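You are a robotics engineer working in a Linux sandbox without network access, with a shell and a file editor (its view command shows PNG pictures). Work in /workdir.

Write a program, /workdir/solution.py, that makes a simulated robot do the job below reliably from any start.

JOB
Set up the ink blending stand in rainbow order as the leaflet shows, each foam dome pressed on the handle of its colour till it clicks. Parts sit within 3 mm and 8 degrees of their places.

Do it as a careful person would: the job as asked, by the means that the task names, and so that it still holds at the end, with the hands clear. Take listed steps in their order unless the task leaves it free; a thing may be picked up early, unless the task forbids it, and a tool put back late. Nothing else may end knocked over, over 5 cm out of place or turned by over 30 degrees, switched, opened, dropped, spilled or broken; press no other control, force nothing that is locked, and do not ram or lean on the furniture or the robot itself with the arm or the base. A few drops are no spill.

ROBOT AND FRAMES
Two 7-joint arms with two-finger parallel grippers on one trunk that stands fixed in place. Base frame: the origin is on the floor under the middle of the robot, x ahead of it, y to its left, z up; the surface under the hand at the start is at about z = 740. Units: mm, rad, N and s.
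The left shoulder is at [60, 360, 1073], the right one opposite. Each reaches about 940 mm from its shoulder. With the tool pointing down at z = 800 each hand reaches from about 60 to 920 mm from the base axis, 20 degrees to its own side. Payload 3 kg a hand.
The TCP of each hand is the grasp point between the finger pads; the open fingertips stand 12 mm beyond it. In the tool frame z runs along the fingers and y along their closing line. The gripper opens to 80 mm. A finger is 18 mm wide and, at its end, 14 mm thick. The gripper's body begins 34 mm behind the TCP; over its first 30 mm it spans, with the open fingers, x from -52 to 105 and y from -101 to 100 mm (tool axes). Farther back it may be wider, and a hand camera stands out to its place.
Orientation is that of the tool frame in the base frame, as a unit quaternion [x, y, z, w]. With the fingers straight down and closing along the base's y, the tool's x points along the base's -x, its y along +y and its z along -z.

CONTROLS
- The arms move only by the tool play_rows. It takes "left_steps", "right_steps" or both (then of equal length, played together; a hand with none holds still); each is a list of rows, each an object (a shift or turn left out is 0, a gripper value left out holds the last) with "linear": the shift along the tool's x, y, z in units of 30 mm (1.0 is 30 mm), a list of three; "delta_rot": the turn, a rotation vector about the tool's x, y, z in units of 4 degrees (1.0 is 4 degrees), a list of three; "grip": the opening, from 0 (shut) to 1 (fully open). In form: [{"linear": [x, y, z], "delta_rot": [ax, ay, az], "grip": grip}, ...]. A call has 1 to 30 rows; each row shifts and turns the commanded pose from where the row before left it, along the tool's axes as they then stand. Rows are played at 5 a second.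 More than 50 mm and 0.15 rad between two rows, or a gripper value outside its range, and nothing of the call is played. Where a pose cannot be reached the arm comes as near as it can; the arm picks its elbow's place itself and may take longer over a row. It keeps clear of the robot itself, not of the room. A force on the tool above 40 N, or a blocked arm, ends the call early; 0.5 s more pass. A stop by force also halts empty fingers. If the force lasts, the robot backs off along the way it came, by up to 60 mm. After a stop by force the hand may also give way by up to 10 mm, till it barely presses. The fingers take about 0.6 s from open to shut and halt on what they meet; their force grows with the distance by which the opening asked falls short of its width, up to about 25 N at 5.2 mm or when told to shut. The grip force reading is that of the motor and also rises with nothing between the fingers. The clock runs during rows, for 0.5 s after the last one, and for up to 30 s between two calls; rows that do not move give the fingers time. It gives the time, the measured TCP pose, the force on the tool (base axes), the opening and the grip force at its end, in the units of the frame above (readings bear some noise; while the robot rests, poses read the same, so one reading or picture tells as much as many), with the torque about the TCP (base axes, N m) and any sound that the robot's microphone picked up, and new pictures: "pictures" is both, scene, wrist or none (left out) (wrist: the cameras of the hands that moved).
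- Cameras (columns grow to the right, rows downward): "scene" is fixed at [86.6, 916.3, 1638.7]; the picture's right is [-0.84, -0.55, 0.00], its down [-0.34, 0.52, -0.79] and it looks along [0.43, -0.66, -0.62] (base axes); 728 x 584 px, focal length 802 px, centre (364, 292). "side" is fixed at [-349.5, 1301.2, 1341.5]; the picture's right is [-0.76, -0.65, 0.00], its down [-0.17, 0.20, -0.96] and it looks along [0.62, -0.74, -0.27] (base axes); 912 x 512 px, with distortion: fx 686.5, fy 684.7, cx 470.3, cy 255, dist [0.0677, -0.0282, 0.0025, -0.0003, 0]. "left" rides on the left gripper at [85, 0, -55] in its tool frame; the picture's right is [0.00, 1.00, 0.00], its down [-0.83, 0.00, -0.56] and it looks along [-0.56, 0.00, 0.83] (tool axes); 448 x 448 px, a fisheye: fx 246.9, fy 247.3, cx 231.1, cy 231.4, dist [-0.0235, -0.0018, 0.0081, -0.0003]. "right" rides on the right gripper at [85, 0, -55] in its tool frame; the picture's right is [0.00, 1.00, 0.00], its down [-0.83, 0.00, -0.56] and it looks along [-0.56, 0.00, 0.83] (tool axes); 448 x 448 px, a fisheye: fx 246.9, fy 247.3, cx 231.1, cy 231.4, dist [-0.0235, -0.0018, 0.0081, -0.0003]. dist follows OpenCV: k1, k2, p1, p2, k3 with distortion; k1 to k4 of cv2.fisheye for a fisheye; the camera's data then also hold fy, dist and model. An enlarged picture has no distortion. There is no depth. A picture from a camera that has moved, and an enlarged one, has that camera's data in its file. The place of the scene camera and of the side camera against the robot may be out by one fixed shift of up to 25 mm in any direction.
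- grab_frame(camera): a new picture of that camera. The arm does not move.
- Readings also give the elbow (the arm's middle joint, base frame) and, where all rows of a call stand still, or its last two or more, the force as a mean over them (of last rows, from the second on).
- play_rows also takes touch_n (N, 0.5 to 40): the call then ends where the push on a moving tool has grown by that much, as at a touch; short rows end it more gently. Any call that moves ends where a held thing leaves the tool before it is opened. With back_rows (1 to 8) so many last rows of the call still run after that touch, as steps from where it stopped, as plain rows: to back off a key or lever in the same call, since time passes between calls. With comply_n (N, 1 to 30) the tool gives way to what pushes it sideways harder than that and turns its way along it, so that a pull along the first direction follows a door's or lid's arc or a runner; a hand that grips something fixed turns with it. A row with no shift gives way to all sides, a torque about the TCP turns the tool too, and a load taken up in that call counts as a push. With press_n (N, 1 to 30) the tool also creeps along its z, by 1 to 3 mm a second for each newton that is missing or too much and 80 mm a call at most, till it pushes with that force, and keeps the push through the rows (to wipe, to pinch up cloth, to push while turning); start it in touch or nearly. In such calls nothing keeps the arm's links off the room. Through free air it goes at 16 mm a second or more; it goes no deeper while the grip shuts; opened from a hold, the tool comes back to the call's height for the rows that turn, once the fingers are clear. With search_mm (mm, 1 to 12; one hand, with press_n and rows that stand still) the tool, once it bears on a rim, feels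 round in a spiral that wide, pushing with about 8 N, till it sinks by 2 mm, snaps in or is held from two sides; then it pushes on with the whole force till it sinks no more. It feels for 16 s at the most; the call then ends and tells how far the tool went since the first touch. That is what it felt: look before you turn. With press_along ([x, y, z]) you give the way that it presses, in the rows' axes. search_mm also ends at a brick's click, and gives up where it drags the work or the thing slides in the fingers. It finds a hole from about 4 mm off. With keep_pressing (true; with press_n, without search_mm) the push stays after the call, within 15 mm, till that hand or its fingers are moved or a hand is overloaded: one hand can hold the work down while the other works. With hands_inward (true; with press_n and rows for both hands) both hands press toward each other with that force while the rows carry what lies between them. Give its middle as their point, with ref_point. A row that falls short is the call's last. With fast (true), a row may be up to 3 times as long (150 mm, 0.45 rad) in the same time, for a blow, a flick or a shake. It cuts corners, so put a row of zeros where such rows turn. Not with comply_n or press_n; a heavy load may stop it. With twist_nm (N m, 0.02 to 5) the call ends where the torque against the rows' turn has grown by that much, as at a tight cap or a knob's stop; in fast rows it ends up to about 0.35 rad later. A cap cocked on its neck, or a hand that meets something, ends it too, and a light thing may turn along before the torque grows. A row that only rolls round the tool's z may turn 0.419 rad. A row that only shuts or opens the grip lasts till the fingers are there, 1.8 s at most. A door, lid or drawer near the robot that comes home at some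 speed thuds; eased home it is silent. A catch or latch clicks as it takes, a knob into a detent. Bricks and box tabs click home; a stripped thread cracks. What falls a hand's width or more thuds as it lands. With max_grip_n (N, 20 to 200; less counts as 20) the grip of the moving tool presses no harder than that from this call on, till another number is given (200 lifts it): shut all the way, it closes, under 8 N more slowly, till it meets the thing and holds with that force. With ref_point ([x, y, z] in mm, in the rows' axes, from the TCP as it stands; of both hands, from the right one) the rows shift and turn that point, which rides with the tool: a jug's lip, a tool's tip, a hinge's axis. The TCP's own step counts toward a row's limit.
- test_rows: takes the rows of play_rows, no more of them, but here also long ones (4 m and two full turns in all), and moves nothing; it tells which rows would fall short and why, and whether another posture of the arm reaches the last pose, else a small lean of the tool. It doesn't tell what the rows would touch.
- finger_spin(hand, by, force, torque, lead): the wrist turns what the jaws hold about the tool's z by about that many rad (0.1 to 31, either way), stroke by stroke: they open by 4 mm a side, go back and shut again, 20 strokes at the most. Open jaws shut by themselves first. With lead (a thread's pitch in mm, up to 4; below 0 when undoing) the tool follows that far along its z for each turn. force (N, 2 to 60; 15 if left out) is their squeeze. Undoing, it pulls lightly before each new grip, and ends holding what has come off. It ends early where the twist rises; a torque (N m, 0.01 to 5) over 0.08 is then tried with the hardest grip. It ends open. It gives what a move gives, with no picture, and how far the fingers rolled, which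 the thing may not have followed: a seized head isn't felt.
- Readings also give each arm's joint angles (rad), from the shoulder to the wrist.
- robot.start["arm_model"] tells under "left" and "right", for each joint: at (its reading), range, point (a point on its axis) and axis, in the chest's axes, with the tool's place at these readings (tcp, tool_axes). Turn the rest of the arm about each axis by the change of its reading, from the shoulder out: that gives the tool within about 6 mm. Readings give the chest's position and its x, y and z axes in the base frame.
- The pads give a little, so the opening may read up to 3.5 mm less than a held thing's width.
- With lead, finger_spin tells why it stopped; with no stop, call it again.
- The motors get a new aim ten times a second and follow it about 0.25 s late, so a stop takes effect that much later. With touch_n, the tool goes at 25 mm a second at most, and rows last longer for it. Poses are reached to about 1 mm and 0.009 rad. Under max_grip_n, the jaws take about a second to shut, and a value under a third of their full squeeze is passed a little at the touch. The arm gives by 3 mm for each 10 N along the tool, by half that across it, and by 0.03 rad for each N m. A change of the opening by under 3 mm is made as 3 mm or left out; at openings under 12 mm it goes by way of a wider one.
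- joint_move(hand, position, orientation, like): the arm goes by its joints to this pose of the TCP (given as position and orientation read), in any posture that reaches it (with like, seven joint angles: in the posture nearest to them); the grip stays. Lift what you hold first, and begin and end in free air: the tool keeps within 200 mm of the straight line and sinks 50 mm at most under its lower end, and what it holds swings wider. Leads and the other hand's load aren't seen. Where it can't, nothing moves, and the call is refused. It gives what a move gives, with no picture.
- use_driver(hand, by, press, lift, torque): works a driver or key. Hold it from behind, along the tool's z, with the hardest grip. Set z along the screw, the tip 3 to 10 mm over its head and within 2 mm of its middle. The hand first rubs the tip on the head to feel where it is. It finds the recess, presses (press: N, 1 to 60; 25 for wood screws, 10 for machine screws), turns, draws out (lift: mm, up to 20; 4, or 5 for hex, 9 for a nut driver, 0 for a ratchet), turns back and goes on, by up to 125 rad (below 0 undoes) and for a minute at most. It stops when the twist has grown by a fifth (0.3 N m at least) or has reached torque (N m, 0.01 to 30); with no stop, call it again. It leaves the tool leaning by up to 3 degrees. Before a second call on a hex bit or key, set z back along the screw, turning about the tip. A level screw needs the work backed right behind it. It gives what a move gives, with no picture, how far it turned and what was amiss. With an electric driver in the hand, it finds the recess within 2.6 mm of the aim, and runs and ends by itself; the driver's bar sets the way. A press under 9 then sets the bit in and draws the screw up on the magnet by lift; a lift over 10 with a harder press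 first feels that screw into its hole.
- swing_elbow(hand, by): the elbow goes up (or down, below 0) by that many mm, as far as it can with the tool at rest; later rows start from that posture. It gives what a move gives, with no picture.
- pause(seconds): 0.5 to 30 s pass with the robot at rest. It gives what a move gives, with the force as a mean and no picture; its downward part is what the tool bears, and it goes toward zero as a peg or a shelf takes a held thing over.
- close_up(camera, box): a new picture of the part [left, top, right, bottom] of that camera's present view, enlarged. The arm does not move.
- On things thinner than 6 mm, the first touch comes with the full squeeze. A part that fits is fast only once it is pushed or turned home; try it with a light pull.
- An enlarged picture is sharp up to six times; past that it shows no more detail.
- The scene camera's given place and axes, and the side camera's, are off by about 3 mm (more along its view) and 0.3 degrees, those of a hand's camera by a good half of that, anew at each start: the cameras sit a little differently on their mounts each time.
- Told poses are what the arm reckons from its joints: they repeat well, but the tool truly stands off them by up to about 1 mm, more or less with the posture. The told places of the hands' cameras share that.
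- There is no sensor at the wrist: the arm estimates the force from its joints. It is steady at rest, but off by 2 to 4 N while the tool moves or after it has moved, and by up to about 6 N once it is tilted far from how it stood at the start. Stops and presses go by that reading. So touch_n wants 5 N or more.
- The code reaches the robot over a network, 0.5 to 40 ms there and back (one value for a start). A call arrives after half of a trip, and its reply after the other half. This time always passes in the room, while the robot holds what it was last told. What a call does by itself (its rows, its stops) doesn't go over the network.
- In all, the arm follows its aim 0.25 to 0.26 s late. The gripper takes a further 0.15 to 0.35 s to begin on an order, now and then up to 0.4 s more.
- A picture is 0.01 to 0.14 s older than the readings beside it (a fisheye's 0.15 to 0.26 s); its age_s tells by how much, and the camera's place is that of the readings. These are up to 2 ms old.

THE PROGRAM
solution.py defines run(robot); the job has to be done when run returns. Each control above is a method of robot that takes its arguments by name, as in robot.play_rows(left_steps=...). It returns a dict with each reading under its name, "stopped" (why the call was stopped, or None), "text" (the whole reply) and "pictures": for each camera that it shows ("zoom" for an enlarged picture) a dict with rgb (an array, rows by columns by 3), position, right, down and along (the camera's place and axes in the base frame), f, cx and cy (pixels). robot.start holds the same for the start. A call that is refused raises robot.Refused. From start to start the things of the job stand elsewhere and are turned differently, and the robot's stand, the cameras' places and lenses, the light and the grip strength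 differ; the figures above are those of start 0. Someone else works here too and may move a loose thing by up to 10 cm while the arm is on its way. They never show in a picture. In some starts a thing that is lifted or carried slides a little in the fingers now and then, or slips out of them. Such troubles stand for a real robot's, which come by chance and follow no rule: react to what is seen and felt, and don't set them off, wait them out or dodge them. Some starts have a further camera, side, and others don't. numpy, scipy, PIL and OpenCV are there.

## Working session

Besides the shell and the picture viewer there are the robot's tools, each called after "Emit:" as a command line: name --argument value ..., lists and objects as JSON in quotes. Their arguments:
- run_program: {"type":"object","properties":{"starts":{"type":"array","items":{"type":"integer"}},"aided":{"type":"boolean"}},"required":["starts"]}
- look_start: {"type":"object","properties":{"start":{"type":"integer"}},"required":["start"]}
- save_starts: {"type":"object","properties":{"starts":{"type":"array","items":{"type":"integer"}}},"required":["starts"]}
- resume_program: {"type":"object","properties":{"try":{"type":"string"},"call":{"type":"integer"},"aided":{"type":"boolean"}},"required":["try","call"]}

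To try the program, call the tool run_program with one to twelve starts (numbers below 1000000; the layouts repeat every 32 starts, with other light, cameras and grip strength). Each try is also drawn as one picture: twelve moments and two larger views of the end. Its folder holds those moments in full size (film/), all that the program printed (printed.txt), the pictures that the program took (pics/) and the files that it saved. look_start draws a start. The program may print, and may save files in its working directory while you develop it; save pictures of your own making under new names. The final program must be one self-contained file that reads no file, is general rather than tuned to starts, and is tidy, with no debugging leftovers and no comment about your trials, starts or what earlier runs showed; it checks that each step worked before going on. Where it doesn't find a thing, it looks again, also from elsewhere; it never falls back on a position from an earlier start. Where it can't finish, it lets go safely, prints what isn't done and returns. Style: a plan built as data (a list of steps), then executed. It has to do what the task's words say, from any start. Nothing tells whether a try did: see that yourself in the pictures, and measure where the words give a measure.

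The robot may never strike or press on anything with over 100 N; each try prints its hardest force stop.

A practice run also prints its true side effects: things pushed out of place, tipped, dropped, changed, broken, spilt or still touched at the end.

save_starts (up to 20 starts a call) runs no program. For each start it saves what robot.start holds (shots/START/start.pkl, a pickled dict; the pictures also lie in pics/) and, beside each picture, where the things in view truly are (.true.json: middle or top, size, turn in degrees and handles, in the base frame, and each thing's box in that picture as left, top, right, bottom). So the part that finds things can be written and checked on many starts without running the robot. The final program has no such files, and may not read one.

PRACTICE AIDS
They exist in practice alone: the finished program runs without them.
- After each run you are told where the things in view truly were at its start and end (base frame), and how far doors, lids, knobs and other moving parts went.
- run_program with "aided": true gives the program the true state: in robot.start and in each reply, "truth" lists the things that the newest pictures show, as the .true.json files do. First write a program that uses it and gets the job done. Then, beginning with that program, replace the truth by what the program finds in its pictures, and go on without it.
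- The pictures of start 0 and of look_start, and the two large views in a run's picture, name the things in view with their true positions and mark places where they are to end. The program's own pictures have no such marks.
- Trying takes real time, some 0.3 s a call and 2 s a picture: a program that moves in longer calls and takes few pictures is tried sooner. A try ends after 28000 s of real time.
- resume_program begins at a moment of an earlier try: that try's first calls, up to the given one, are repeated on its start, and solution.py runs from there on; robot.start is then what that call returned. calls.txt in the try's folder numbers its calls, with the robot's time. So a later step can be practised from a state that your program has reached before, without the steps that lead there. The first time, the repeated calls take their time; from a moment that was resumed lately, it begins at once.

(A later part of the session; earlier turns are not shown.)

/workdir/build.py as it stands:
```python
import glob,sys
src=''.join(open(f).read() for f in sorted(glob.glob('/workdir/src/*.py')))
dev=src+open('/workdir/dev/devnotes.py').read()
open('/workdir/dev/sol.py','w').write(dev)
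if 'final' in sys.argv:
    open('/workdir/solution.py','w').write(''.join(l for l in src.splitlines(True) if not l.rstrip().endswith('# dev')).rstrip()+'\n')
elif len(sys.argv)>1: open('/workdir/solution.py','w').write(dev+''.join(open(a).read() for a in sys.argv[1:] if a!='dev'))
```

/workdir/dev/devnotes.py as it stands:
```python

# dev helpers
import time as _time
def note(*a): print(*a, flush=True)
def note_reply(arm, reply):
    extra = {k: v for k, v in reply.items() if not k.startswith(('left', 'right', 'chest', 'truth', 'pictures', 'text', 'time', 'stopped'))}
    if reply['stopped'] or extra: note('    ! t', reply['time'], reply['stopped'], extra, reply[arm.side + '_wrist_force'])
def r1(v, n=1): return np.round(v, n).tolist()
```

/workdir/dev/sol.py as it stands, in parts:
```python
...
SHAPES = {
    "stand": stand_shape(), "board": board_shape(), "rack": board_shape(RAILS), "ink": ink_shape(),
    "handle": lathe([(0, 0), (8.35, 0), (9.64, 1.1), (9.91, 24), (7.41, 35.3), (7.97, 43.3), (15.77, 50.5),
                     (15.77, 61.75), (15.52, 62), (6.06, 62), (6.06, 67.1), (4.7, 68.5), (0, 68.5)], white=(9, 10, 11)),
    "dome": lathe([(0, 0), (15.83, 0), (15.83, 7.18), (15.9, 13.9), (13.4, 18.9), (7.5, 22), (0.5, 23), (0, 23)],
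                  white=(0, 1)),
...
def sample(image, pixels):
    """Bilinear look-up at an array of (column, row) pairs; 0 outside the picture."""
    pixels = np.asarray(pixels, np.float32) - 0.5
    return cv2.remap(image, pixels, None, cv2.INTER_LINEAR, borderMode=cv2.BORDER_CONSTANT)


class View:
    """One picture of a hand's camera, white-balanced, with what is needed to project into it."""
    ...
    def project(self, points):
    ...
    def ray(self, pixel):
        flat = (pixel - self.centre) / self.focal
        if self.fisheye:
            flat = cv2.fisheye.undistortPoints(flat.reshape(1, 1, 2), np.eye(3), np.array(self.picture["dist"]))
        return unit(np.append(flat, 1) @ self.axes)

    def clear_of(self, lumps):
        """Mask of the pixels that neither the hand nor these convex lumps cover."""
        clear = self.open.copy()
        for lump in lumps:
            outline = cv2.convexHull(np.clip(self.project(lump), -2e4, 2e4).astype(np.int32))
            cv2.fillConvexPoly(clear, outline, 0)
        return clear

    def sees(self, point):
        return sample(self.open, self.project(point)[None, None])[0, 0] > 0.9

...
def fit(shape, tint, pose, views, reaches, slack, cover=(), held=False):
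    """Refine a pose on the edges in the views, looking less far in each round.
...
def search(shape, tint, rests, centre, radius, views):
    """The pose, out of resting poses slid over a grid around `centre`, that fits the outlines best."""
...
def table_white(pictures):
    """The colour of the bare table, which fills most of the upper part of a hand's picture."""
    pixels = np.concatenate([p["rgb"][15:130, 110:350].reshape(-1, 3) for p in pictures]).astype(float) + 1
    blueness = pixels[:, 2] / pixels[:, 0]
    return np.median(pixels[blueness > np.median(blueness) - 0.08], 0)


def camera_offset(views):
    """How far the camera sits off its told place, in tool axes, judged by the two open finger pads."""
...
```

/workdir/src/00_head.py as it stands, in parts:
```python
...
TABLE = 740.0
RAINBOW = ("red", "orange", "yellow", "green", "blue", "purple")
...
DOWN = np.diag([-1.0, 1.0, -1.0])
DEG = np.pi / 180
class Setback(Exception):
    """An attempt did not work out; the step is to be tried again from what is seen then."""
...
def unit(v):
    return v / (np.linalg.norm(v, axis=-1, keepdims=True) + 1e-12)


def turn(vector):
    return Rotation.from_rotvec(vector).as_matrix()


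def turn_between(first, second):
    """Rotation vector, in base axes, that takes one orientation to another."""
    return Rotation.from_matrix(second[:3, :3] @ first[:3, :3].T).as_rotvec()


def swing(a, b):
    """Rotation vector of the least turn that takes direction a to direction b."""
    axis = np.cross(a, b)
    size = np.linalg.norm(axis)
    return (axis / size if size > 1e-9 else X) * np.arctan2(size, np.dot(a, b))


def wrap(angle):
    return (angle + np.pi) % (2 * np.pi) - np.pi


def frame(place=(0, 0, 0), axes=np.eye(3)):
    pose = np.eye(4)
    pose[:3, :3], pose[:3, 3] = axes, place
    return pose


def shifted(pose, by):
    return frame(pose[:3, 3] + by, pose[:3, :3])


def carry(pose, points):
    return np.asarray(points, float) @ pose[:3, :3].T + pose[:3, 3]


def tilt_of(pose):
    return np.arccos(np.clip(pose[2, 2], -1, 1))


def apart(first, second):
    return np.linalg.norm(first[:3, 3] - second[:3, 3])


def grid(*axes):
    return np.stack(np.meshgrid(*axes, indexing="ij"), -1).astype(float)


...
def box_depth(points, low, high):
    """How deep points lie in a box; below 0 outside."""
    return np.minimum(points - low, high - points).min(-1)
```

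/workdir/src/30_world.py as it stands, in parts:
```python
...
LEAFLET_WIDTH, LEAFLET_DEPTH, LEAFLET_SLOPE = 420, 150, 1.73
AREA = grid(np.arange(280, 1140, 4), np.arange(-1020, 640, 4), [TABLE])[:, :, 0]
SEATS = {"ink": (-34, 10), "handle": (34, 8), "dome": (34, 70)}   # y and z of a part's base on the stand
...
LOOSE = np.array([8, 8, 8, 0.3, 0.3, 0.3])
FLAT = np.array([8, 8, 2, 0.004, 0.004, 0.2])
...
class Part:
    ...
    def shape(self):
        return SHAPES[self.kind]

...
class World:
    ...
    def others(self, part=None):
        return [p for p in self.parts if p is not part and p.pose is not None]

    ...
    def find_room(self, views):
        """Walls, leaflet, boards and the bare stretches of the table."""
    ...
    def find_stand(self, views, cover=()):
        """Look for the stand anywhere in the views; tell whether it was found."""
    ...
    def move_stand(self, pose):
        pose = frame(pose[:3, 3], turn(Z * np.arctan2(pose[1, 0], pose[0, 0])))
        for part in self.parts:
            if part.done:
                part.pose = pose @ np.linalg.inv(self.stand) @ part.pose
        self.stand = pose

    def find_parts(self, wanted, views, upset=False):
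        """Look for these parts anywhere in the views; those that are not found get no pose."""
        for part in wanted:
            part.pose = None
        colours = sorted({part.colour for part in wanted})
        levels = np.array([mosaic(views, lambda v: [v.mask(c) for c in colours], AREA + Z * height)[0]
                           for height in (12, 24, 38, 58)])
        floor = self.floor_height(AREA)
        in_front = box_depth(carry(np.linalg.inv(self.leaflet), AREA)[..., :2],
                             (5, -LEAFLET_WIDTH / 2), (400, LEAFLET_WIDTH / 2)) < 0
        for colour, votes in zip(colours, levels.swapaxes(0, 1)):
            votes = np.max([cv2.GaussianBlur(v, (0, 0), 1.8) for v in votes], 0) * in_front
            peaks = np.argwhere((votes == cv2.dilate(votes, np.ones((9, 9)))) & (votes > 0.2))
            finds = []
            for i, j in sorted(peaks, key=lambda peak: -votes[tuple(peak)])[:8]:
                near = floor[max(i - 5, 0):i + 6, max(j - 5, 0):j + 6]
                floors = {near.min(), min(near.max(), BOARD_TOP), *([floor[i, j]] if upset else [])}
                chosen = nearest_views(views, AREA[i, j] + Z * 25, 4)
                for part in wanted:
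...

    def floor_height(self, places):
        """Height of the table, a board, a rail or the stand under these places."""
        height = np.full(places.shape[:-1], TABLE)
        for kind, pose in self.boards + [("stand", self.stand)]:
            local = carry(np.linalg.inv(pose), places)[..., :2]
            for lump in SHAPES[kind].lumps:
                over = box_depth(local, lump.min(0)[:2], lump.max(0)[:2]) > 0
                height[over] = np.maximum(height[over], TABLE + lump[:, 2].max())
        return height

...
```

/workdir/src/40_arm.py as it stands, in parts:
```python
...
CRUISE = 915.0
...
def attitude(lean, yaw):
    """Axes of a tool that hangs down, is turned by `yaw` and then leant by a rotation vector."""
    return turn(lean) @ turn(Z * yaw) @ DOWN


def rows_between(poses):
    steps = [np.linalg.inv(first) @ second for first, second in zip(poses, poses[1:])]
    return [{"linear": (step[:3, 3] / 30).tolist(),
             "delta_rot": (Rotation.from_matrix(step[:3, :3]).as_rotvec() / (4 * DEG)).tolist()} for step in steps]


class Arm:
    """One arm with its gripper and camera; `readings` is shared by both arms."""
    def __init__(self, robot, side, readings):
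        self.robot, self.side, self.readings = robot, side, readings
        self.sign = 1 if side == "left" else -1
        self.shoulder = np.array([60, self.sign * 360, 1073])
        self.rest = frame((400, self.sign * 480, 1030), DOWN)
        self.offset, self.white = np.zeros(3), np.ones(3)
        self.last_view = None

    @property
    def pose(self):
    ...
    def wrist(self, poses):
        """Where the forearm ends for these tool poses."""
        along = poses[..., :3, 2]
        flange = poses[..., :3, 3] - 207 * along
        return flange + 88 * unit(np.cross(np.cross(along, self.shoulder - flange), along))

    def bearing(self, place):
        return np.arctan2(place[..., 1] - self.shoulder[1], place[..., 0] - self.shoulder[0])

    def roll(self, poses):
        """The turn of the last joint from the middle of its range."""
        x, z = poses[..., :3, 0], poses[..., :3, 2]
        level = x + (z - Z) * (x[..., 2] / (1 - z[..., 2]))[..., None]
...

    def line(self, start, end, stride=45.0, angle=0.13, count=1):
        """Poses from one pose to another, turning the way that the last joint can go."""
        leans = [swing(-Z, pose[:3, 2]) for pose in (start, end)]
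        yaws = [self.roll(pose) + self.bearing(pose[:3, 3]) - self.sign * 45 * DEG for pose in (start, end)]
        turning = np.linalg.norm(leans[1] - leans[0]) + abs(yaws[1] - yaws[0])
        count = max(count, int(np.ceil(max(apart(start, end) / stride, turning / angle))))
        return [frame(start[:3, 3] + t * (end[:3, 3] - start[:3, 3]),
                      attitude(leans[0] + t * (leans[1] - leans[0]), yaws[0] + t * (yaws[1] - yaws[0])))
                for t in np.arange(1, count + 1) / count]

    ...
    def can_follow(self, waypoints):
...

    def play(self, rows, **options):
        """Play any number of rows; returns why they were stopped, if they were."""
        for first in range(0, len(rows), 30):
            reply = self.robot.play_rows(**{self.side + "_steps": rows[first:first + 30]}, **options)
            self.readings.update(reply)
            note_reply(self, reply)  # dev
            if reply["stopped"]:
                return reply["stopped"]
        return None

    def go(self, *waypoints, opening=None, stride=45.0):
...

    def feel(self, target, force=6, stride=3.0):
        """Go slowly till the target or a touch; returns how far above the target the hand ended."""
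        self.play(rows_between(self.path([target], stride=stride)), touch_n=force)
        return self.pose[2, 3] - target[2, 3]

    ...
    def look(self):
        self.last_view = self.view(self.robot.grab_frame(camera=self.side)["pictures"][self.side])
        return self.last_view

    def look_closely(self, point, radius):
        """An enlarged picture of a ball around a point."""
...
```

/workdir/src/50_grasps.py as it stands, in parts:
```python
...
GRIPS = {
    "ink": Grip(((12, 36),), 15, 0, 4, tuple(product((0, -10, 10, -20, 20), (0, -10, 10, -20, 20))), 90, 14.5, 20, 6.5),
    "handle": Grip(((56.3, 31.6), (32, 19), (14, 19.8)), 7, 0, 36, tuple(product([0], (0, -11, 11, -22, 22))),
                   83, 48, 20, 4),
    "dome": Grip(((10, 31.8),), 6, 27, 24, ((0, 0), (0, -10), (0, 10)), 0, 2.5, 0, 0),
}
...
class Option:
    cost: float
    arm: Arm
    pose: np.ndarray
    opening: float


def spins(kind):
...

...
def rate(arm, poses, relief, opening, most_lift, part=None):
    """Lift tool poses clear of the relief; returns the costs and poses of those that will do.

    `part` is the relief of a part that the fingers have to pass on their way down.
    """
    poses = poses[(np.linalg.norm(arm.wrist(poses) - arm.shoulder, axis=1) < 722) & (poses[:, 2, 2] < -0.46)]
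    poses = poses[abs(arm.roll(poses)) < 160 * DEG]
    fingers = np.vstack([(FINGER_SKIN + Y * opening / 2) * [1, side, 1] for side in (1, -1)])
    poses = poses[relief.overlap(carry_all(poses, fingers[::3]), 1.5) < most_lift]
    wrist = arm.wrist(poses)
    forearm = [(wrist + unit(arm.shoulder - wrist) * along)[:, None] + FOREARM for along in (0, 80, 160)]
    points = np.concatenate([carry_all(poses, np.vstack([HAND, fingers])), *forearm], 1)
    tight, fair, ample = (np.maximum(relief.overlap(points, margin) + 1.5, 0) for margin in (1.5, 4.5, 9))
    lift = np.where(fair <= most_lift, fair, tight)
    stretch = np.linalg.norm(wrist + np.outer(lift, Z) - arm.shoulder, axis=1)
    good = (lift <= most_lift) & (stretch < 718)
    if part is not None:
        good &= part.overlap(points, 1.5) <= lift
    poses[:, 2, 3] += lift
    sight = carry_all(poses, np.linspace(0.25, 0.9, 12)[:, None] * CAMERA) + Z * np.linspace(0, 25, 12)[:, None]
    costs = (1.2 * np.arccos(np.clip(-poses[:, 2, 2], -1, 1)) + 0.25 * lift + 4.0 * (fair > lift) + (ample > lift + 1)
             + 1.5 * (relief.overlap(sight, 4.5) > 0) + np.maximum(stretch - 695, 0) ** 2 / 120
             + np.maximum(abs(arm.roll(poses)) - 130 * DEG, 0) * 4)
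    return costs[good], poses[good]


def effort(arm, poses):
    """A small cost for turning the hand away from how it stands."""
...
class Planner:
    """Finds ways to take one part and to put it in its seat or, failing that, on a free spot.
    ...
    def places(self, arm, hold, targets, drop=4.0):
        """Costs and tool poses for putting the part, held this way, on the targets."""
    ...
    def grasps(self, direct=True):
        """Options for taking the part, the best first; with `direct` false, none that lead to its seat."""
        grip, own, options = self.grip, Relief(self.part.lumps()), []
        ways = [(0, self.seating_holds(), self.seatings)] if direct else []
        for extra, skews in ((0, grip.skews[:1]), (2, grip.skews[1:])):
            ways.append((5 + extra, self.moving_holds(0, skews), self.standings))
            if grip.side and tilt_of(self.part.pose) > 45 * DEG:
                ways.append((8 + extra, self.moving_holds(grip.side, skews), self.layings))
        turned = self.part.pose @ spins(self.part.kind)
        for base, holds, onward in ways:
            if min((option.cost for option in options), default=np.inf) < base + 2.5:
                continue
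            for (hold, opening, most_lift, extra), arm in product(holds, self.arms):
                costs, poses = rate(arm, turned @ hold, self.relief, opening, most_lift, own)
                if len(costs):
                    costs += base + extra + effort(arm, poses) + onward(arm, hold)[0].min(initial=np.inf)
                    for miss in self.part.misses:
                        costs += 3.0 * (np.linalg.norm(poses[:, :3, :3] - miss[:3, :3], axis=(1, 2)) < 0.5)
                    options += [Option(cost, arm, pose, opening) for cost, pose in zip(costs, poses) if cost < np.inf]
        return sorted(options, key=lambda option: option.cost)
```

```bash
cd /workdir; python3 - <<'E'
s=open('src/40_arm.py').read()
s=s.replace('''    def bearing(self, place):''','''    def bend(self, poses):
        """About how far the tool is bent down from the line of the forearm."""
        span = self.wrist(poses) - self.shoulder
        length, outward = np.linalg.norm(span, axis=-1), unit(span * [1, 1, 0])
        at_wrist = np.arccos(np.clip((393 ** 2 + length ** 2 - 327 ** 2) / (2 * 393 * length), -1, 1))
        forearm = at_wrist + 12 * DEG - np.arcsin(span[..., 2] / length)
        return np.arctan2(-poses[..., 2, 2], (poses[..., :3, 2] * outward).sum(-1)) - forearm

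    def bearing(self, place):''')
s=s.replace('''    def line(self, start, end, stride=45.0, angle=0.13, count=1):''','''    def yaw(self, pose):
        return self.roll(pose) + self.bearing(pose[:3, 3]) - self.sign * 45 * DEG

    def line(self, start, end, stride=45.0, angle=0.13, count=1):''')
s=s.replace("yaws = [self.roll(pose) + self.bearing(pose[:3, 3]) - self.sign * 45 * DEG for pose in (start, end)]","yaws = [self.yaw(pose) for pose in (start, end)]")
s=s.replace("        self.last_view = None\n","        self.last_view = None\n        self.clicked = False\n")
s=s.replace("            self.readings.update(reply)\n",'            self.readings.update(reply)\n            self.clicked |= "click" in reply["text"]\n')
s=s.replace('''    def feel(self''','''    def settle(self, target):
        """Go to a pose and take out what is left over sideways."""
        for _ in range(4):
            self.go(target, stride=15)
            if np.linalg.norm((self.pose - target)[:2, 3]) < 0.35:
                return

    def feel(self''')
open('src/40_arm.py','w').write(s)

s=open('src/50_grasps.py').read()
s=s.replace("    poses = poses[abs(arm.roll(poses)) < 160 * DEG]\n","    poses = poses[(abs(arm.roll(poses)) < 160 * DEG) & (arm.bend(poses) > -25 * DEG)]\n")
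s=s.replace("+ np.maximum(abs(arm.roll(poses)) - 130 * DEG, 0) * 4)","+ 4 * np.maximum(abs(arm.roll(poses)) - 130 * DEG, 0) + 4 * np.maximum(10 * DEG - arm.bend(poses), 0))")
s=s.replace("    opening: float\n","    opening: float\n    direct: bool = False\n")
s=s.replace("Option(cost, arm, pose, opening) for cost, pose in zip(costs, poses) if cost < np.inf]","Option(cost, arm, pose, opening, base == 0)\n                                for cost, pose in zip(costs, poses) if cost < np.inf]")
open('src/50_grasps.py','w').write(s)

s=open('src/00_head.py').read()
s=s.replace('''def carry(pose''','''def at_height(pose, z):
    return shifted(pose, Z * (z - pose[2, 3]))


def carry(pose''')
s=s.replace('''def grid(*axes)''','''def alike(first, second, distance, degrees):
    return apart(first, second) < distance and np.linalg.norm(turn_between(first, second)) < degrees * DEG


def levelled(pose, degrees):
    """The pose set upright if it tilts less than this."""
    upright = frame(pose[:3, 3], turn(swing(pose[:3, 2], Z)) @ pose[:3, :3])
    return upright if tilt_of(pose) < degrees * DEG else pose


def grid(*axes)''')
open('src/00_head.py','w').write(s)
E
cat > src/60_job.py <<'E'

# ---------------------------------------------------------------- the job

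# Where the hands stop to look over the table: x, y of the left, y of the right, z, outward lean in degrees.
SWEEP = ((470, 350, -250, 1030, 0), (600, 350, -250, 1030, 0), (720, 350, -250, 1000, 18),
         (720, 50, -540, 1000, 18), (600, 50, -540, 1030, 0), (470, 50, -540, 1030, 0))
HIGH, LOW = 90.0, 30.0                              # heights over a grasp from which the part is looked at
RIM = {"ink": 8.0, "handle": 20.0, "dome": 6.5}     # how deep a part goes into or onto its seat
FINE = (3, 2, 1.2, 0.8)


class Job:
    def __init__(self, robot):
        self.robot, self.readings = robot, dict(robot.start)
        self.arms = [Arm(robot, side, self.readings) for side in ("left", "right")]
        self.world = World()

    # ------------------------------------------------------------ getting about

    def route(self, arm, target):
        """Waypoints to a pose: up, in from the leaflet and the wall, across, out again and down."""
        here = arm.pose
        if alike(at_height(here, 0), at_height(target, 0), 30, 20):
            level = max(here[2, 3], target[2, 3])
            return [at_height(here, level), at_height(target, level), target]
        ends = [at_height(pose, max(pose[2, 3], CRUISE)) for pose in (here, target)]
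        inner = []
        for end in ends:
            x, y, z = end[:3, 3]
            span = np.array([min(x, self.world.leaflet[0, 3] - 110), max(y, self.world.right_wall + 150), 0])
            span -= arm.shoulder * [1, 1, 0]
            place = arm.shoulder * [1, 1, 0] + span * min(1, 760 / np.linalg.norm(span)) + Z * z
            inner.append(frame(place, attitude(np.zeros(3), arm.yaw(end))))
        return [ends[0], *inner, ends[1], target]

    def travel(self, arm, target, opening=None):
        self.make_way_for(arm)
        arm.go(*self.route(arm, target), opening=opening)

    def make_way_for(self, arm):
        for other in self.arms:
            if other is not arm and not alike(other.pose, other.rest, 10, 10):
                other.go(*self.route(other, other.rest), opening=80)

    def first_in_reach(self, options):
        """The best option that the arm can really get to, or None."""
        failed = []
        for option in options:
            if len(failed) < 14 and not any(f.arm is option.arm and alike(f.pose, option.pose, 4, 9) for f in failed):
                self.make_way_for(option.arm)
                if option.arm.can_follow(self.route(option.arm, option.pose)):
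                    return option
                note("    out of reach:", describe(option))  # dev
                failed.append(option)
        return None

    # ------------------------------------------------------------ looking

    def sweep(self, wanted=(), shift=0.0):
        """Pictures of the whole table, with enlarged ones of what might be the wanted parts."""
        views = []
        for x, left, right, z, lean in SWEEP:
            goals = [frame((x - shift, y + shift, z), attitude(-Y * lean * DEG, 0)) for y in (left, right)]
            count = max(len(arm.line(arm.pose, goal)) for arm, goal in zip(self.arms, goals))
            steps = {arm.side + "_steps": rows_between([arm.pose] + arm.line(arm.pose, goal, count=count))
                     + [{"grip": 1.0}] * 2 for arm, goal in zip(self.arms, goals)}
            reply = self.robot.play_rows(pictures="wrist", **steps)
            self.readings.update(reply)
            for arm in self.arms:
                arm.last_view = arm.view(reply["pictures"][arm.side])
                views.append((arm, arm.last_view))
                views += [(arm, arm.look_closely(point, 70)) for point in self.strange_patches(arm.last_view, wanted)]
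        return views

    def strange_patches(self, view, wanted):
        """Places of the nearest patches in the wanted colours that nothing known accounts for."""
        if not wanted:
            return []
        known = [lump for part in self.world.others() for lump in part.lumps(1.3)]
        mask = np.max([view.mask(part.colour) for part in wanted], 0) * view.clear_of(known)
        _, _, stats, centres = cv2.connectedComponentsWithStats(cv2.dilate(np.uint8(mask > 0.5), np.ones((5, 5))))
        rays = [view.ray(centre) for centre, area in zip(centres[1:], stats[1:, 4]) if 90 < area < 5000]
        points = [view.eye + ray * (TABLE + 20 - view.eye[2]) / ray[2] for ray in rays if ray[2] < -0.55]
        points = [point for point in points if not self.world.behind_leaflet(point)]
        return sorted(points, key=lambda point: np.linalg.norm(point - view.eye))[:2]

    def survey(self):
        """Calibrate the hands' cameras and find the room, the stand and the parts."""
        shots = self.sweep()
        for arm in self.arms:
            own = [view for taker, view in shots if taker is arm]
            arm.white = table_white([view.picture for view in own])
            arm.offset = camera_offset([View(v.picture, v.tool, v.opening, np.zeros(3), arm.white) for v in own])
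        views = [View(view.picture, view.tool, view.opening, arm.offset, arm.white) for arm, view in shots]
        self.world.find_room(views)
        for shift in (40, -25, None):
            if self.world.find_stand(views):
                break
            if shift is None:
                raise Setback("the stand is not to be seen")
            views = [view for _, view in self.sweep(shift=shift)]
        self.world.find_parts(self.world.parts, views)
        for part in self.world.others():
            part.done = self.is_seated(part, 6, 16)  # dev

    def hunt(self, part):
        """Look for a part that is not where it was thought to be: around there first, then all over the table."""
        if part.pose is not None:
            arm = min(self.arms, key=lambda arm: np.linalg.norm(part.middle - arm.shoulder))
            above = frame((*part.middle[:2], 990), DOWN)
            self.travel(arm, self.route(arm, frame((0, 0, 0), DOWN) if False else above)[-3] if False else self.inside(arm, above), 80)
            part.pose, view = None, arm.look()
            views = [view] + [arm.look_closely(point, 70) for point in self.strange_patches(view, [part])]
            self.world.find_parts([part], views, upset=True)
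        for shift in (0, 40):
            if part.pose is None:
                self.park()
                wanted = [p for p in self.world.parts if p.pose is None]
                self.world.find_parts(wanted, [view for _, view in self.sweep(wanted, shift)], upset=True)
        if part.pose is None:
            raise Setback(f"the {part} is not to be seen")

    def refit(self, part, view, pose=None):
        """Fit a part near a pose in one view; returns the pose and its support."""
        pose = part.pose if pose is None else pose
        middle = carry(pose, part.shape.middle)
        cover = self.world.cover(view, middle, but=part)
        best = fit(part.shape, part.colour, pose, [view], (3,) + FINE, LOOSE, cover)
        if best[1] < 0.85:
            start = search(part.shape, part.colour, [pose], middle, 14, [view])
            best = max(best, fit(part.shape, part.colour, start, [view], (5, 4) + FINE, LOOSE, cover),
                       key=lambda result: result[1])
        return best

    def observe(self, arm, part):
        """Take the part's pose from an enlarged picture; if it is not there, from a search of the wide one."""
        view = arm.look_closely(part.middle, 55)
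        pose, support = self.refit(part, view)
        note("    seen", part, r1(pose[:3, 3]), "tilt", r1(tilt_of(pose) / DEG), "sup", r1(support, 2), "moved", r1(apart(pose, part.pose)))  # dev
        if support < 0.6:
            last = part.pose
            self.world.find_parts([part], [view, arm.look()], upset=True)
            if part.pose is None:
                part.pose = last
                self.hunt(part)
            return False
        part.pose = levelled(pose, 7 if part.kind == "dome" else 2.5)
        return True

    def check_around(self, view, point, but):
        """Find the loose parts near a point again if the view does not show them where they were."""
        for other in self.world.others(but):
            if not other.done and np.linalg.norm(other.middle - point) < 240 and view.sees(other.middle):
                if sample(cv2.dilate(view.mask(other.colour), np.ones((7, 7))), view.project(other.middle)[None, None]) < 0.5:
                    last = other.pose
                    self.world.find_parts([other], [view], upset=True)
                    note("    neighbour", other, r1(last[:3, 3]), "->", None if other.pose is None else r1(other.pose[:3, 3]))  # dev
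                    other.pose = last if other.pose is None else other.pose

    def check_stand(self, view, point, lumps, reaches):
        """Fit the stand in a view in which these lumps and the parts may hide some of it."""
        cover = lumps + [lump for other in self.world.others() for lump in other.lumps(1.08)
                         if np.linalg.norm(other.middle - point) < 330]
        pose, support = fit(SHAPES["stand"], "stand", self.world.stand, [view], reaches, FLAT, cover)
        note("    stand", r1(pose[:3, 3] - self.world.stand[:3, 3]), "sup", r1(support, 2))  # dev
        if support > 0.45:
            self.world.move_stand(pose)
        return support > 0.45

    def held_pose(self, arm, part, hold):
        """The pose of a held part; foam is narrowed to the opening of the jaws."""
        squash = np.diag([1, min(arm.width / GRIPS[part.kind].width, 1) if GRIPS[part.kind].squeeze else 1, 1, 1])
        return arm.pose @ squash @ np.linalg.inv(hold), arm.pose @ np.linalg.inv(squash) @ np.linalg.inv(arm.pose)

    def check_hold(self, arm, part, hold, view):
        """See how the part sits in the fingers."""
        pose, unsquash = self.held_pose(arm, part, hold)
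        results = [fit(part.shape, part.colour, pose, [view], reaches + FINE, LOOSE, held=True) for reaches in ((), (8, 6, 4))]
        pose, support = max(results, key=lambda result: result[1])
        pose = unsquash @ pose
        seen = np.linalg.inv(frame(pose[:3, 3], Rotation.from_matrix(pose[:3, :3]).as_matrix())) @ arm.pose
        note("    hold", r1(np.linalg.inv(seen)[:3, 3]), "axis", r1(np.linalg.inv(seen)[:2, 2] / DEG), "was", r1(np.linalg.inv(hold)[:3, 3]), "sup", r1(support, 2), "w", arm.width)  # dev
        if support < 0.4:
            raise Setback(f"the {part} is not in the fingers as it should be")
        return seen

    def is_seated(self, part, distance, degrees):
        error = np.linalg.inv(self.world.seat(part)) @ part.pose
        yaw = abs(wrap(4 * np.arctan2(error[1, 0], error[0, 0]))) / 4 if part.kind == "ink" else 0
        return np.linalg.norm(error[:3, 3]) < distance and max(tilt_of(error), yaw) < degrees * DEG

    # ------------------------------------------------------------ handling

    def choose_grasp(self, part, direct):
        option = self.first_in_reach(Planner(self.world, self.arms, part).grasps(direct))
        if option is None:
            raise Setback(f"there is no way to take the {part}")
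        note("    grasp", describe(option))  # dev
        return option

    def approach(self, part, direct):
        """Bring the open hand just over the part, planning anew from each look; returns the grasp."""
        option, height = self.choose_grasp(part, direct), HIGH
        for _ in range(8):
            arm, aimed = option.arm, option.pose
            self.travel(arm, shifted(aimed, Z * height), option.opening)
            if height == HIGH:
                self.check_around(arm.look(), part.middle, part)
            sure = self.observe(arm, part)
            option = self.choose_grasp(part, direct)
            close = sure and option.arm is arm and alike(option.pose, aimed, *((20, 15) if height == HIGH else (4, 5)))
            if close and height == LOW:
                return option
            if not close and height == LOW:
                arm.go(at_height(arm.pose, max(arm.pose[2, 3], aimed[2, 3] + HIGH)))
            height = LOW if close else HIGH
        raise Setback(f"the {part} cannot be made out well")

    def pick(self, part, direct):
        """Take a part and lift it; returns the grasp and the hold."""
        option = self.approach(part, direct)
        arm, grip = option.arm, GRIPS[part.kind]
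        part.misses.append(option.pose)
        arm.settle(shifted(option.pose, Z * (LOW - 4)))
        if arm.feel(option.pose) > 2.5:
            raise Setback(f"the fingers met something on their way to the {part}")
        note("    at grasp", r1(arm.pose[:3, 3] - option.pose[:3, 3]))  # dev
        arm.grip(grip.squeeze)
        if arm.width < 12:
            raise Setback(f"the fingers missed the {part}")
        hold = np.linalg.inv(part.pose) @ arm.pose
        self.held = arm, part, arm.pose
        arm.go(shifted(arm.pose, Z * 24), stride=8)
        arm.go(at_height(arm.pose, CRUISE))
        hold = self.check_hold(arm, part, hold, arm.look_closely(carry(arm.pose @ np.linalg.inv(hold), part.shape.middle), 50))
        part.misses.pop()
        return option, hold

    def choose_place(self, arm, rated):
        costs, poses = rated
        costs = costs + effort(arm, poses)
        option = self.first_in_reach([Option(costs[k], arm, poses[k], 0) for k in np.argsort(costs)])
        note("    place", option and describe(option))  # dev
        return option and option.pose

    def let_go(self, arm, part):
        arm.grip(max(arm.width, GRIPS[part.kind].width) + 8)
        self.held = None
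        arm.go(shifted(arm.pose, Z * 24), stride=8)

    def put_down(self, arm, part, hold, pose):
        self.travel(arm, shifted(pose, Z * 25))
        hold, planned = self.check_hold(arm, part, hold, arm.look_closely(carry(arm.pose @ np.linalg.inv(hold), part.shape.middle), 50)), hold
        pose = pose @ np.linalg.inv(planned) @ hold if alike(planned, hold, 8, 10) else pose
        arm.feel(shifted(pose, -Z * 0.5), stride=2.5)
        part.pose = arm.pose @ np.linalg.inv(hold)
        self.let_go(arm, part)

    def aim(self, arm, part, hold, pose):
        """Hover over the seat till one picture shows the part and the seat lined up; returns the tool's last pose."""
        world, hover = self.world, RIM[part.kind] + 24
        for attempt in range(5):
            self.travel(arm, shifted(pose, Z * (hover + (0 if attempt else 15))))
            seat, lumps = world.seat(part), [carry(arm.pose @ np.linalg.inv(hold), lump * 1.06) for lump in part.shape.lumps]
            if attempt == 0:
                wide = arm.look()
                if not self.check_stand(wide, seat[:3, 3], lumps, (8, 5, 3, 2, 1.5)):
                    raise Setback("the stand is not where it was")
                seat = world.seat(part)
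            else:
                view = arm.look_closely(seat[:3, 3] + Z * hover, 62)
                hold = self.check_hold(arm, part, hold, view)
                seat = self.sight_seat(part, view, lumps)
            poses = seat @ spins(part.kind) @ hold
            turning = [np.linalg.norm(turn_between(p, arm.pose)) for p in poses]
            last, pose = pose, poses[np.argmin(turning)]
            if attempt and alike(shifted(pose, Z * hover), arm.pose, 3, 2.5):
                return pose, hold
        raise Setback(f"the {part} cannot be lined up with its seat")

    def sight_seat(self, part, view, lumps):
        world = self.world
        if part.kind != "dome":
            if not self.check_stand(view, world.seat(part)[:3, 3], lumps, FINE):
                raise Setback("the stand cannot be made out")
            return world.seat(part)
        handle = world.part("handle", part.colour)
        cover = lumps + world.cover(view, handle.middle, but=handle)
        pose, support = fit(handle.shape, part.colour, handle.pose, [view], FINE, LOOSE, cover)
        note("    handle", r1(carry(np.linalg.inv(world.seat(handle)) @ pose, [[0, 0, 0], [0, 0, 62]])), "sup", r1(support, 2))  # dev
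        if support < 0.5:
            raise Setback(f"the {handle} cannot be made out")
        handle.pose = pose
        return frame(carry(pose, Z * 62), world.stand[:3, :3])

    def insert(self, arm, part, hold, pose):
        """Put a held part in its seat and check how it sits."""
        grip, rim = GRIPS[part.kind], RIM[part.kind]
        drop = (pose @ np.linalg.inv(hold))[2, 3] - self.world.seat(part)[2, 3]
        pose, hold = self.aim(arm, part, hold, pose)
        arm.settle(shifted(pose, Z * (rim + 3)))
        note("    over rim", r1(arm.pose[:3, 3] - pose[:3, 3]), "drop", r1(drop))  # dev
        arm.clicked = False
        if part.kind == "dome":
            short = arm.feel(shifted(pose, -Z * 9), force=26, stride=1.5) - 9
        else:
            short = arm.feel(shifted(pose, Z * max(drop, 0.5)), stride=2.5)
        note("    in seat", r1(arm.pose[:3, 3] - pose[:3, 3]), "F", self.readings[arm.side + "_wrist_force"], "click", arm.clicked, "w", arm.width)  # dev
        part.pose = arm.pose @ np.linalg.inv(hold)
        self.let_go(arm, part)
        arm.go(shifted(arm.pose, Z * 20))
        seat = self.world.seat(part)
        view = arm.look_closely(carry(seat, part.shape.middle), 62)
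        part.pose, support = self.refit(part, view, seat)
        self.check_stand(view, seat[:3, 3], [], FINE)
        part.done = support > 0.6 and self.is_seated(part, 3, 6) and (arm.clicked or part.kind != "dome")
        note("    result", part.done, r1((np.linalg.inv(self.world.seat(part)) @ part.pose)[:3, 3]), "tilt", r1(tilt_of(part.pose) / DEG), "sup", r1(support, 2))  # dev

    def move_on(self, part, direct=True):
        """Take a part once and bring it to its seat or, if that cannot be, to a better place."""
        if part.pose is None:
            self.hunt(part)
        option, hold = self.pick(part, direct)
        arm, planner = option.arm, Planner(self.world, self.arms, part)
        part.pose = None
        ways = [(planner.seatings, self.insert)] if option.direct else []
        for rated, act in ways + [(planner.standings, self.put_down), (planner.layings, self.put_down)]:
            pose = self.choose_place(arm, rated(arm, hold))
            if pose is not None:
                return act(arm, part, hold, pose)
        raise Setback(f"there is no place for the {part} as it is held")

    def recover(self):
        """After a setback: set down what is held where it came from, and raise the hands."""
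        if self.held:
            arm, part, taken = self.held
            if arm.width > 12:
                self.travel(arm, shifted(taken, Z * 30))
                arm.feel(shifted(taken, Z * 0.5))
            self.let_go(arm, part)
        for arm in self.arms:
            arm.go(at_height(arm.pose, max(arm.pose[2, 3], CRUISE)))

    # ------------------------------------------------------------ steps

    def seat(self, kind, colour):
        part = self.world.part(kind, colour)
        for _ in range(4):
            if not part.done:
                note(part, "t", self.readings["time"], "real", round(_time.time() - T0))  # dev
                try:
                    self.move_on(part)
                except Setback as setback:
                    print(f"{part}: {setback}")
                    self.recover()

    def park(self):
        for arm in self.arms:
            if not alike(arm.pose, arm.rest, 10, 10):
                arm.go(*self.route(arm, arm.rest), opening=80)


def build_plan():
    return [("survey",)] + [("seat", kind, colour) for kind in SEATS for colour in RAINBOW] + [("park",)]


def run(robot):
    job = Job(robot)
    job.held = None
    for step, *arguments in build_plan():
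        getattr(job, step)(*arguments)
    left = [str(part) for part in job.world.parts if not part.done]
    print("Not done: " + ", ".join(left) if left else "All parts are in their places.")
E
python3 - <<'E'
s=open('/workdir/src/60_job.py').read()
s=s.replace('''        inner = []
        for end in ends:
            x, y, z = end[:3, 3]
            span = np.array([min(x, self.world.leaflet[0, 3] - 110), max(y, self.world.right_wall + 150), 0])
            span -= arm.shoulder * [1, 1, 0]
            place = arm.shoulder * [1, 1, 0] + span * min(1, 760 / np.linalg.norm(span)) + Z * z
            inner.append(frame(place, attitude(np.zeros(3), arm.yaw(end))))
        return [ends[0], *inner, ends[1], target]
''','''        return [ends[0], *[self.inside(arm, end) for end in ends], ends[1], target]

    def inside(self, arm, pose):
        """The nearest pose in which the hand hangs straight down and is free to turn."""
        x, y, z = pose[:3, 3]
        foot = arm.shoulder * [1, 1, 0]
        span = np.array([min(x, self.world.leaflet[0, 3] - 110), max(y, self.world.right_wall + 150), 0]) - foot
        return frame(foot + span * min(1, 760 / np.linalg.norm(span)) + Z * z, attitude(np.zeros(3), arm.yaw(pose)))
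''')
s=s.replace('''            above = frame((*part.middle[:2], 990), DOWN)
            self.travel(arm, self.route(arm, frame((0, 0, 0), DOWN) if False else above)[-3] if False else self.inside(arm, above), 80)
''','''            self.travel(arm, self.inside(arm, frame((*part.middle[:2], 990), DOWN)), 80)
''')
s=s.replace("        self.world = World()\n","        self.world = World()\n        self.held = None\n").replace("    job.held = None\n","")
open('/workdir/src/60_job.py','w').write(s)
s=open('/workdir/src/30_world.py').read()
s=s.replace('''        in_front = box_depth(carry(np.linalg.inv(self.leaflet), AREA)[..., :2],
                             (5, -LEAFLET_WIDTH / 2), (400, LEAFLET_WIDTH / 2)) < 0
''','''        in_front = ~self.behind_leaflet(AREA)
''')
s=s.replace('''    def floor_height(self''','''    def behind_leaflet(self, places):
        local = carry(np.linalg.inv(self.leaflet), places)
        return (local[..., 0] > 5) & (np.abs(local[..., 1]) < LEAFLET_WIDTH / 2)

    def floor_height(self''')
open('/workdir/src/30_world.py','w').write(s)
E
cat >> dev/devnotes.py <<'E'
T0 = _time.time()
def describe(o):
    return '%s c%.1f %s tilt %d roll %d bend %d o%d%s' % (o.arm.side, o.cost, r1(o.pose[:3, 3], 0), np.degrees(np.arccos(min(1, -o.pose[2, 2]))), o.arm.roll(o.pose) / DEG, o.arm.bend(o.pose) / DEG, o.opening, ' direct' if o.direct else '')
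E
cat > dev/x1.py <<'E'

def build_plan():
    return [("survey",), ("seat", "ink", "orange"), ("seat", "handle", "red"), ("seat", "dome", "red"), ("park",)]
E
python3 build.py dev/x1.py; python3 -c "import ast;ast.parse(open('solution.py').read())"
```

```text
(no output)
```

Emit:
run_program --starts '[0]'

```text
start 0: the program ran to its end; ended at 418 s after 287 calls; force stops 0; side effects: none; picture: runs/011_start0/film.png
truly, at the start (base frame, mm): blending stand middle [571.0, -97.0, 754.0], turned 179.0 degrees; blending ink middle [870.0, -477.0, 752.0], turned -58.0 degrees; blending handle middle [625.0, 225.0, 783.0], turned -137.0 degrees; blending ink middle [615.0, -428.0, 761.0], turned -30.0 degrees; blending handle middle [777.0, 415.0, 774.0], turned 91.0 degrees; blending ink middle [536.0, -543.0, 752.0], turned -32.0 degrees; blending handle middle [677.0, 288.0, 783.0], turned -90.0 degrees; blending ink middle [696.0, -473.0, 761.0], turned 165.0 degrees; blending handle middle [669.0, 54.0, 774.0], turned -89.0 degrees; blending ink middle [541.0, -213.0, 752.0], turned -135.0 degrees; blending handle middle [677.0, 220.0, 783.0], turned -90.0 degrees; blending ink middle [714.0, -342.0, 761.0], turned 18.0 degrees; blending handle middle [664.0, 360.0, 774.0], turned -112.0 degrees; foam dome middle [525.0, -364.0, 751.0], turned 83.0 degrees; foam dome middle [863.0, 249.0, 751.0], turned 28.0 degrees; foam dome middle [600.0, -332.0, 760.0], turned -90.0 degrees
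truly, at the end (base frame, mm): blending stand middle [571.0, -97.0, 754.0], turned 179.0 degrees; blending ink middle [870.0, -477.0, 752.0], turned -58.0 degrees; blending handle middle [422.0, 85.0, 754.0], turned 168.0 degrees; blending ink middle [649.0, -64.0, 762.0], turned -1.0 degrees; blending handle middle [777.0, 415.0, 774.0], turned 91.0 degrees; blending ink middle [536.0, -543.0, 752.0], turned -32.0 degrees; blending handle middle [677.0, 288.0, 783.0], turned -90.0 degrees; blending ink middle [696.0, -473.0, 761.0], turned 165.0 degrees; blending handle middle [669.0, 54.0, 774.0], turned -89.0 degrees; blending ink middle [541.0, -213.0, 752.0], turned -135.0 degrees; blending handle middle [677.0, 220.0, 783.0], turned -90.0 degrees; blending ink middle [714.0, -342.0, 761.0], turned 18.0 degrees; blending handle middle [664.0, 360.0, 774.0], turned -112.0 degrees; foam dome middle [539.0, -371.0, 751.0], turned 87.0 degrees; foam dome middle [863.0, 249.0, 751.0], turned 28.0 degrees; foam dome middle [600.0, -332.0, 760.0], turned -90.0 degrees
ked; the commanded pose now lies on the row's line, as far along as the tool got {} [0.9, 0.1, -0.6]
red dome t 307.5 real 534
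    grasp right c1.1 [524.0, -365.0, 755.0] tilt 0 roll 127 bend 12 o43 direct
    seen red dome [533.7, -371.4, 739.3] tilt 18.1 sup 0.98 moved 11.5
    grasp right c8.1 [537.0, -370.0, 757.0] tilt 5 roll 129 bend 13 o43
    seen red dome [537.3, -370.4, 740.2] tilt 0.4 sup 1.0 moved 3.8
    grasp right c5.5 [537.0, -370.0, 755.0] tilt 0 roll 130 bend 13 o43 direct
    seen red dome [536.8, -370.6, 740.2] tilt 1.9 sup 1.0 moved 0.5
    grasp right c1.1 [537.0, -371.0, 755.0] tilt 0 roll 130 bend 13 o43 direct
    seen red dome [537.5, -370.4, 740.0] tilt 0.8 sup 1.0 moved 0.7
    grasp right c5.2 [537.0, -370.0, 755.0] tilt 0 roll 128 bend 13 o43 direct
    at grasp [-0.2, -0.0, 0.2]
    ! t 327.3 stopped in row 1 (right hand): the held thing left the tool; the commanded pose is now the measured one {} [-0.7, 0.7, 1.0]
    hold [0.9, -0.5, 13.7] axis [-0.0, -0.1] was [0.2, -0.0, 14.8] sup 0.82 w 25.9
    place right c0.1 [699.0, -134.0, 823.0] tilt 0 roll 129 bend 42 o0
    stand [-0.7, 0.1, -0.2] sup 0.95
    hold [1.2, -0.6, 14.3] axis [-1.0, -0.2] was [0.9, -0.5, 13.7] sup 0.82 w 25.9
    handle [[272.8, -246.2, 1.6], [282.2, -185.4, 9.1]] sup 0.0
red dome: the red handle cannot be made out
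red dome t 347.4 real 606
    grasp right c8.1 [538.0, -370.0, 756.0] tilt 3 roll 133 bend 17 o43
    seen red dome [537.5, -370.1, 740.1] tilt 2.9 sup 1.0 moved 1.5
    grasp right c1.5 [538.0, -370.0, 755.0] tilt 0 roll 133 bend 13 o43 direct
    seen red dome [538.1, -370.5, 740.0] tilt 1.0 sup 1.0 moved 0.7
    grasp right c1.5 [538.0, -370.0, 754.0] tilt 0 roll 135 bend 13 o43 direct
    at grasp [0.3, 0.2, -0.5]
    ! t 389.6 stopped in row 1 (right hand): the held thing left the tool; the commanded pose is now the measured one {} [-1.4, -0.4, 0.9]
    hold [0.1, 0.1, 13.5] axis [0.4, -0.3] was [-0.3, 0.2, 14.1] sup 0.79 w 26.2
    place right c0.5 [699.0, -133.0, 823.0] tilt 0 roll 129 bend 41 o0
    stand [-0.3, 0.6, -0.4] sup 0.93
    hold [0.1, -0.3, 13.7] axis [-0.4, -0.5] was [0.1, 0.1, 13.5] sup 0.83 w 26.2
    handle [[272.6, -245.6, 2.0], [281.9, -184.8, 9.5]] sup 0.0
red dome: the red handle cannot be made out
Not done: red ink, yellow ink, green ink, blue ink, purple ink, red handle, orange handle, yellow handle, green handle, blue handle, purple handle, red dome, orange dome, yellow dome, green dome, blue dome, purple dome
```

```bash
cd /workdir; head -90 runs/011_start0/printed.txt | cut -c1-200
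```

```text
orange ink t 10.3 real 26
    grasp right c1.0 [613.0, -429.0, 774.0] tilt 4 roll 23 bend 18 o48 direct
    seen orange ink [614.6, -427.7, 748.5] tilt 0.3 sup 1.0 moved 0.8
    grasp right c0.4 [615.0, -428.0, 775.0] tilt 0 roll 22 bend 24 o48 direct
    seen orange ink [614.9, -427.6, 748.3] tilt 0.3 sup 1.0 moved 0.4
    grasp right c0.0 [615.0, -428.0, 775.0] tilt 0 roll 22 bend 24 o48 direct
    at grasp [1.0, -0.1, 0.3]
    hold [0.4, -0.1, 26.3] axis [0.5, -0.3] was [0.6, 0.3, 26.6] sup 0.79 w 35.2
    place right c0.3 [650.0, -64.0, 775.0] tilt 0 roll 17 bend 36 o0
    stand [-1.2, -0.3, 0.3] sup 1.0
    hold [0.6, -0.2, 30.9] axis [1.5, -0.2] was [0.4, -0.1, 26.3] sup 0.72 w 34.9
    stand [-0.1, 0.4, 0.2] sup 1.0
    hold [0.5, -0.3, 31.1] axis [1.6, -0.1] was [0.6, -0.2, 30.9] sup 0.76 w 34.9
    stand [-0.0, 0.1, 0.2] sup 1.0
    over rim [0.4, 0.5, 10.6] drop 0.0
    in seat [-0.3, -0.1, 1.0] F [-0.6, 0.8, 1.3] click False w 34.9
    stand [-0.1, 0.1, -0.1] sup 1.0
    result True [0.5, 0.4, 0.5] tilt 0.3 sup 0.84
red handle t 52.8 real 92
    grasp left c2.0 [625.0, 226.0, 812.0] tilt 9 roll 21 bend 44 o43 direct
    seen red handle [625.6, 225.3, 749.5] tilt 0.1 sup 1.0 moved 0.8
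    grasp left c1.3 [626.0, 225.0, 811.0] tilt 10 roll 20 bend 44 o43 direct
    seen red handle [625.6, 225.2, 749.3] tilt 0.1 sup 0.99 moved 0.3
    grasp left c1.3 [626.0, 225.0, 811.0] tilt 10 roll 19 bend 44 o43 direct
    at grasp [0.2, -0.1, 0.5]
    hold [-10.4, 0.4, 60.8] axis [9.8, -0.3] was [-10.8, -0.4, 60.8] sup 0.94 w 30.7
    place left c1.3 [700.0, -133.0, 809.0] tilt 9 roll -107 bend 49 o0
    ! t 73.5 stopped in row 9 (left hand): the held thing left the tool; the commanded pose is now the measured one {'heard': 'thud'} [1.3, -1.1, -1.8]
red handle: the left arm did not get there: stopped in row 9 (left hand): the held thing left the tool; the commanded pose is now the measured one
red handle t 78.5 real 131
    grasp right c10.1 [639.0, 98.0, 765.0] tilt 8 roll 6 bend 51 o31
    seen red handle [637.6, 128.5, 760.0] tilt 94.9 sup 0.86 moved 2.0
    grasp right c9.8 [638.0, 98.0, 766.0] tilt 7 roll 7 bend 52 o31
    seen red handle [637.8, 128.5, 759.9] tilt 95.3 sup 0.96 moved 0.3
    grasp right c10.1 [638.0, 98.0, 764.0] tilt 12 roll 7 bend 61 o31
    seen red handle [637.5, 128.6, 759.6] tilt 95.3 sup 0.83 moved 0.4
    grasp right c10.2 [638.0, 98.0, 765.0] tilt 7 roll 7 bend 58 o31
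    seen red handle [637.7, 128.9, 760.0] tilt 95.5 sup 0.97 moved 0.5
    grasp right c10.1 [638.0, 98.0, 766.0] tilt 7 roll 6 bend 50 o31
    seen red handle [637.6, 128.7, 759.8] tilt 95.1 sup 0.9 moved 0.3
    grasp right c9.9 [638.0, 98.0, 765.0] tilt 6 roll 7 bend 54 o31
    seen red handle [637.8, 128.5, 760.1] tilt 95.3 sup 0.97 moved 0.4
    grasp right c10.1 [637.0, 98.0, 766.0] tilt 8 roll 6 bend 47 o31
    at grasp [0.8, -0.5, -0.1]
    ! t 140.2 stopped in row 5 (right hand): the held thing left the tool; the commanded pose is now the measured one {} [-1.7, 0.8, 1.4]
red handle: the right arm did not get there: stopped in row 5 (right hand): the held thing left the tool; the commanded pose is now the measured one
red handle t 145.6 real 246
    grasp left c10.7 [637.0, 98.0, 766.0] tilt 8 roll -20 bend 20 o31
    seen red handle [632.0, 147.2, 761.6] tilt 94.9 sup 0.91 moved 19.6
    grasp left c10.0 [638.0, 92.0, 761.0] tilt 16 roll -15 bend 9 o43
    seen red handle [631.6, 148.0, 763.7] tilt 96.1 sup 0.91 moved 2.2
    grasp left c8.9 [638.0, 93.0, 761.0] tilt 14 roll -15 bend 10 o43
    at grasp [0.8, -0.1, -0.4]
    ! t 173.7 stopped in row 5 (left hand): the held thing left the tool; the commanded pose is now the measured one {} [0.5, -1.2, -1.7]
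red handle: the left arm did not get there: stopped in row 5 (left hand): the held thing left the tool; the commanded pose is now the measured one
red handle t 179.0 real 299
    grasp right c10.8 [638.0, 94.0, 762.0] tilt 30 roll 10 bend 69 o43
    seen red handle [636.4, 147.9, 757.7] tilt 99.0 sup 0.93 moved 7.6
    grasp right c16.1 [643.0, 94.0, 757.0] tilt 20 roll 14 bend 71 o43
    seen red handle [636.5, 146.0, 760.8] tilt 95.9 sup 0.93 moved 3.6
    grasp right c11.7 [641.0, 95.0, 763.0] tilt 31 roll 9 bend 67 o43
    seen red handle [636.3, 147.2, 758.2] tilt 98.4 sup 0.94 moved 2.8
    grasp right c13.3 [643.0, 93.0, 759.0] tilt 27 roll 12 bend 72 o43
    seen red handle [636.6, 146.0, 760.7] tilt 95.9 sup 0.82 moved 2.8
    grasp right c11.1 [643.0, 92.0, 761.0] tilt 31 roll 11 bend 70 o43
    at grasp [0.6, 0.1, -0.5]
    hold [-48.3, 1.9, -26.6] axis [46.2, -2.2] was [-47.3, 1.3, -27.2] sup 0.63 w 31.0
    place None
    place right c1.8 [421.0, 65.0, 763.0] tilt 43 roll -15 bend 83 o0
    hold [-49.0, 1.6, -26.1] axis [46.2, -2.0] was [-48.3, 1.9, -26.6] sup 0.65 w 31.0
red dome t 232.8 real 402
    grasp right c7.3 [525.0, -365.0, 758.0] tilt 6 roll -31 bend 17 o43
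    seen red dome [524.6, -364.1, 740.0] tilt 2.6 sup 1.0 moved 1.1
    grasp right c0.8 [525.0, -364.0, 755.0] tilt 0 roll -37 bend 12 o43 direct
    seen red dome [524.1, -364.5, 740.5] tilt 0.1 sup 1.0 moved 0.7
    grasp right c0.2 [524.0, -364.0, 755.0] tilt 0 roll -35 bend 12 o43 direct
    at grasp [-0.1, -0.4, 0.3]
    ! t 246.5 stopped in row 1 (right hand): the held thing left the tool; the commanded pose is now the measured one {} [-1.2, 0.0, 0.4]
    hold [-0.0, -0.1, 16.2] axis [-0.9, -0.7] was [-0.2, 0.5, 14.7] sup 0.86 w 28.2
    place right c0.1 [699.0, -133.0, 826.0] tilt 1 roll -35 bend 41 o0
    stand [0.3, -0.3, -0.1] sup 0.73
    hold [0.1, 0.1, 16.1] axis [-1.1, -1.1] was [-0.0, -0.1, 16.2] sup 0.81 w 28.2
    handle [[273.1, -246.6, 1.4], [282.6, -185.8, 8.9]] sup 0.0
red dome: the red handle cannot be made out
red dome t 266.4 real 464
    grasp right c0.9 [524.0, -364.0, 754.0] tilt 1 roll -36 bend 9 o43 direct
    seen red dome [524.6, -364.7, 740.5] tilt 0.6 sup 1.0 moved 0.7
    grasp right c0.2 [525.0, -365.0, 755.0] tilt 0 roll -35 bend 12 o43 direct
    seen red dome [524.4, -364.7, 740.3] tilt 0.2 sup 1.0 moved 0.3
    grasp right c0.1 [524.0, -365.0, 755.0] tilt 0 roll -37 bend 12 o43 direct
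```

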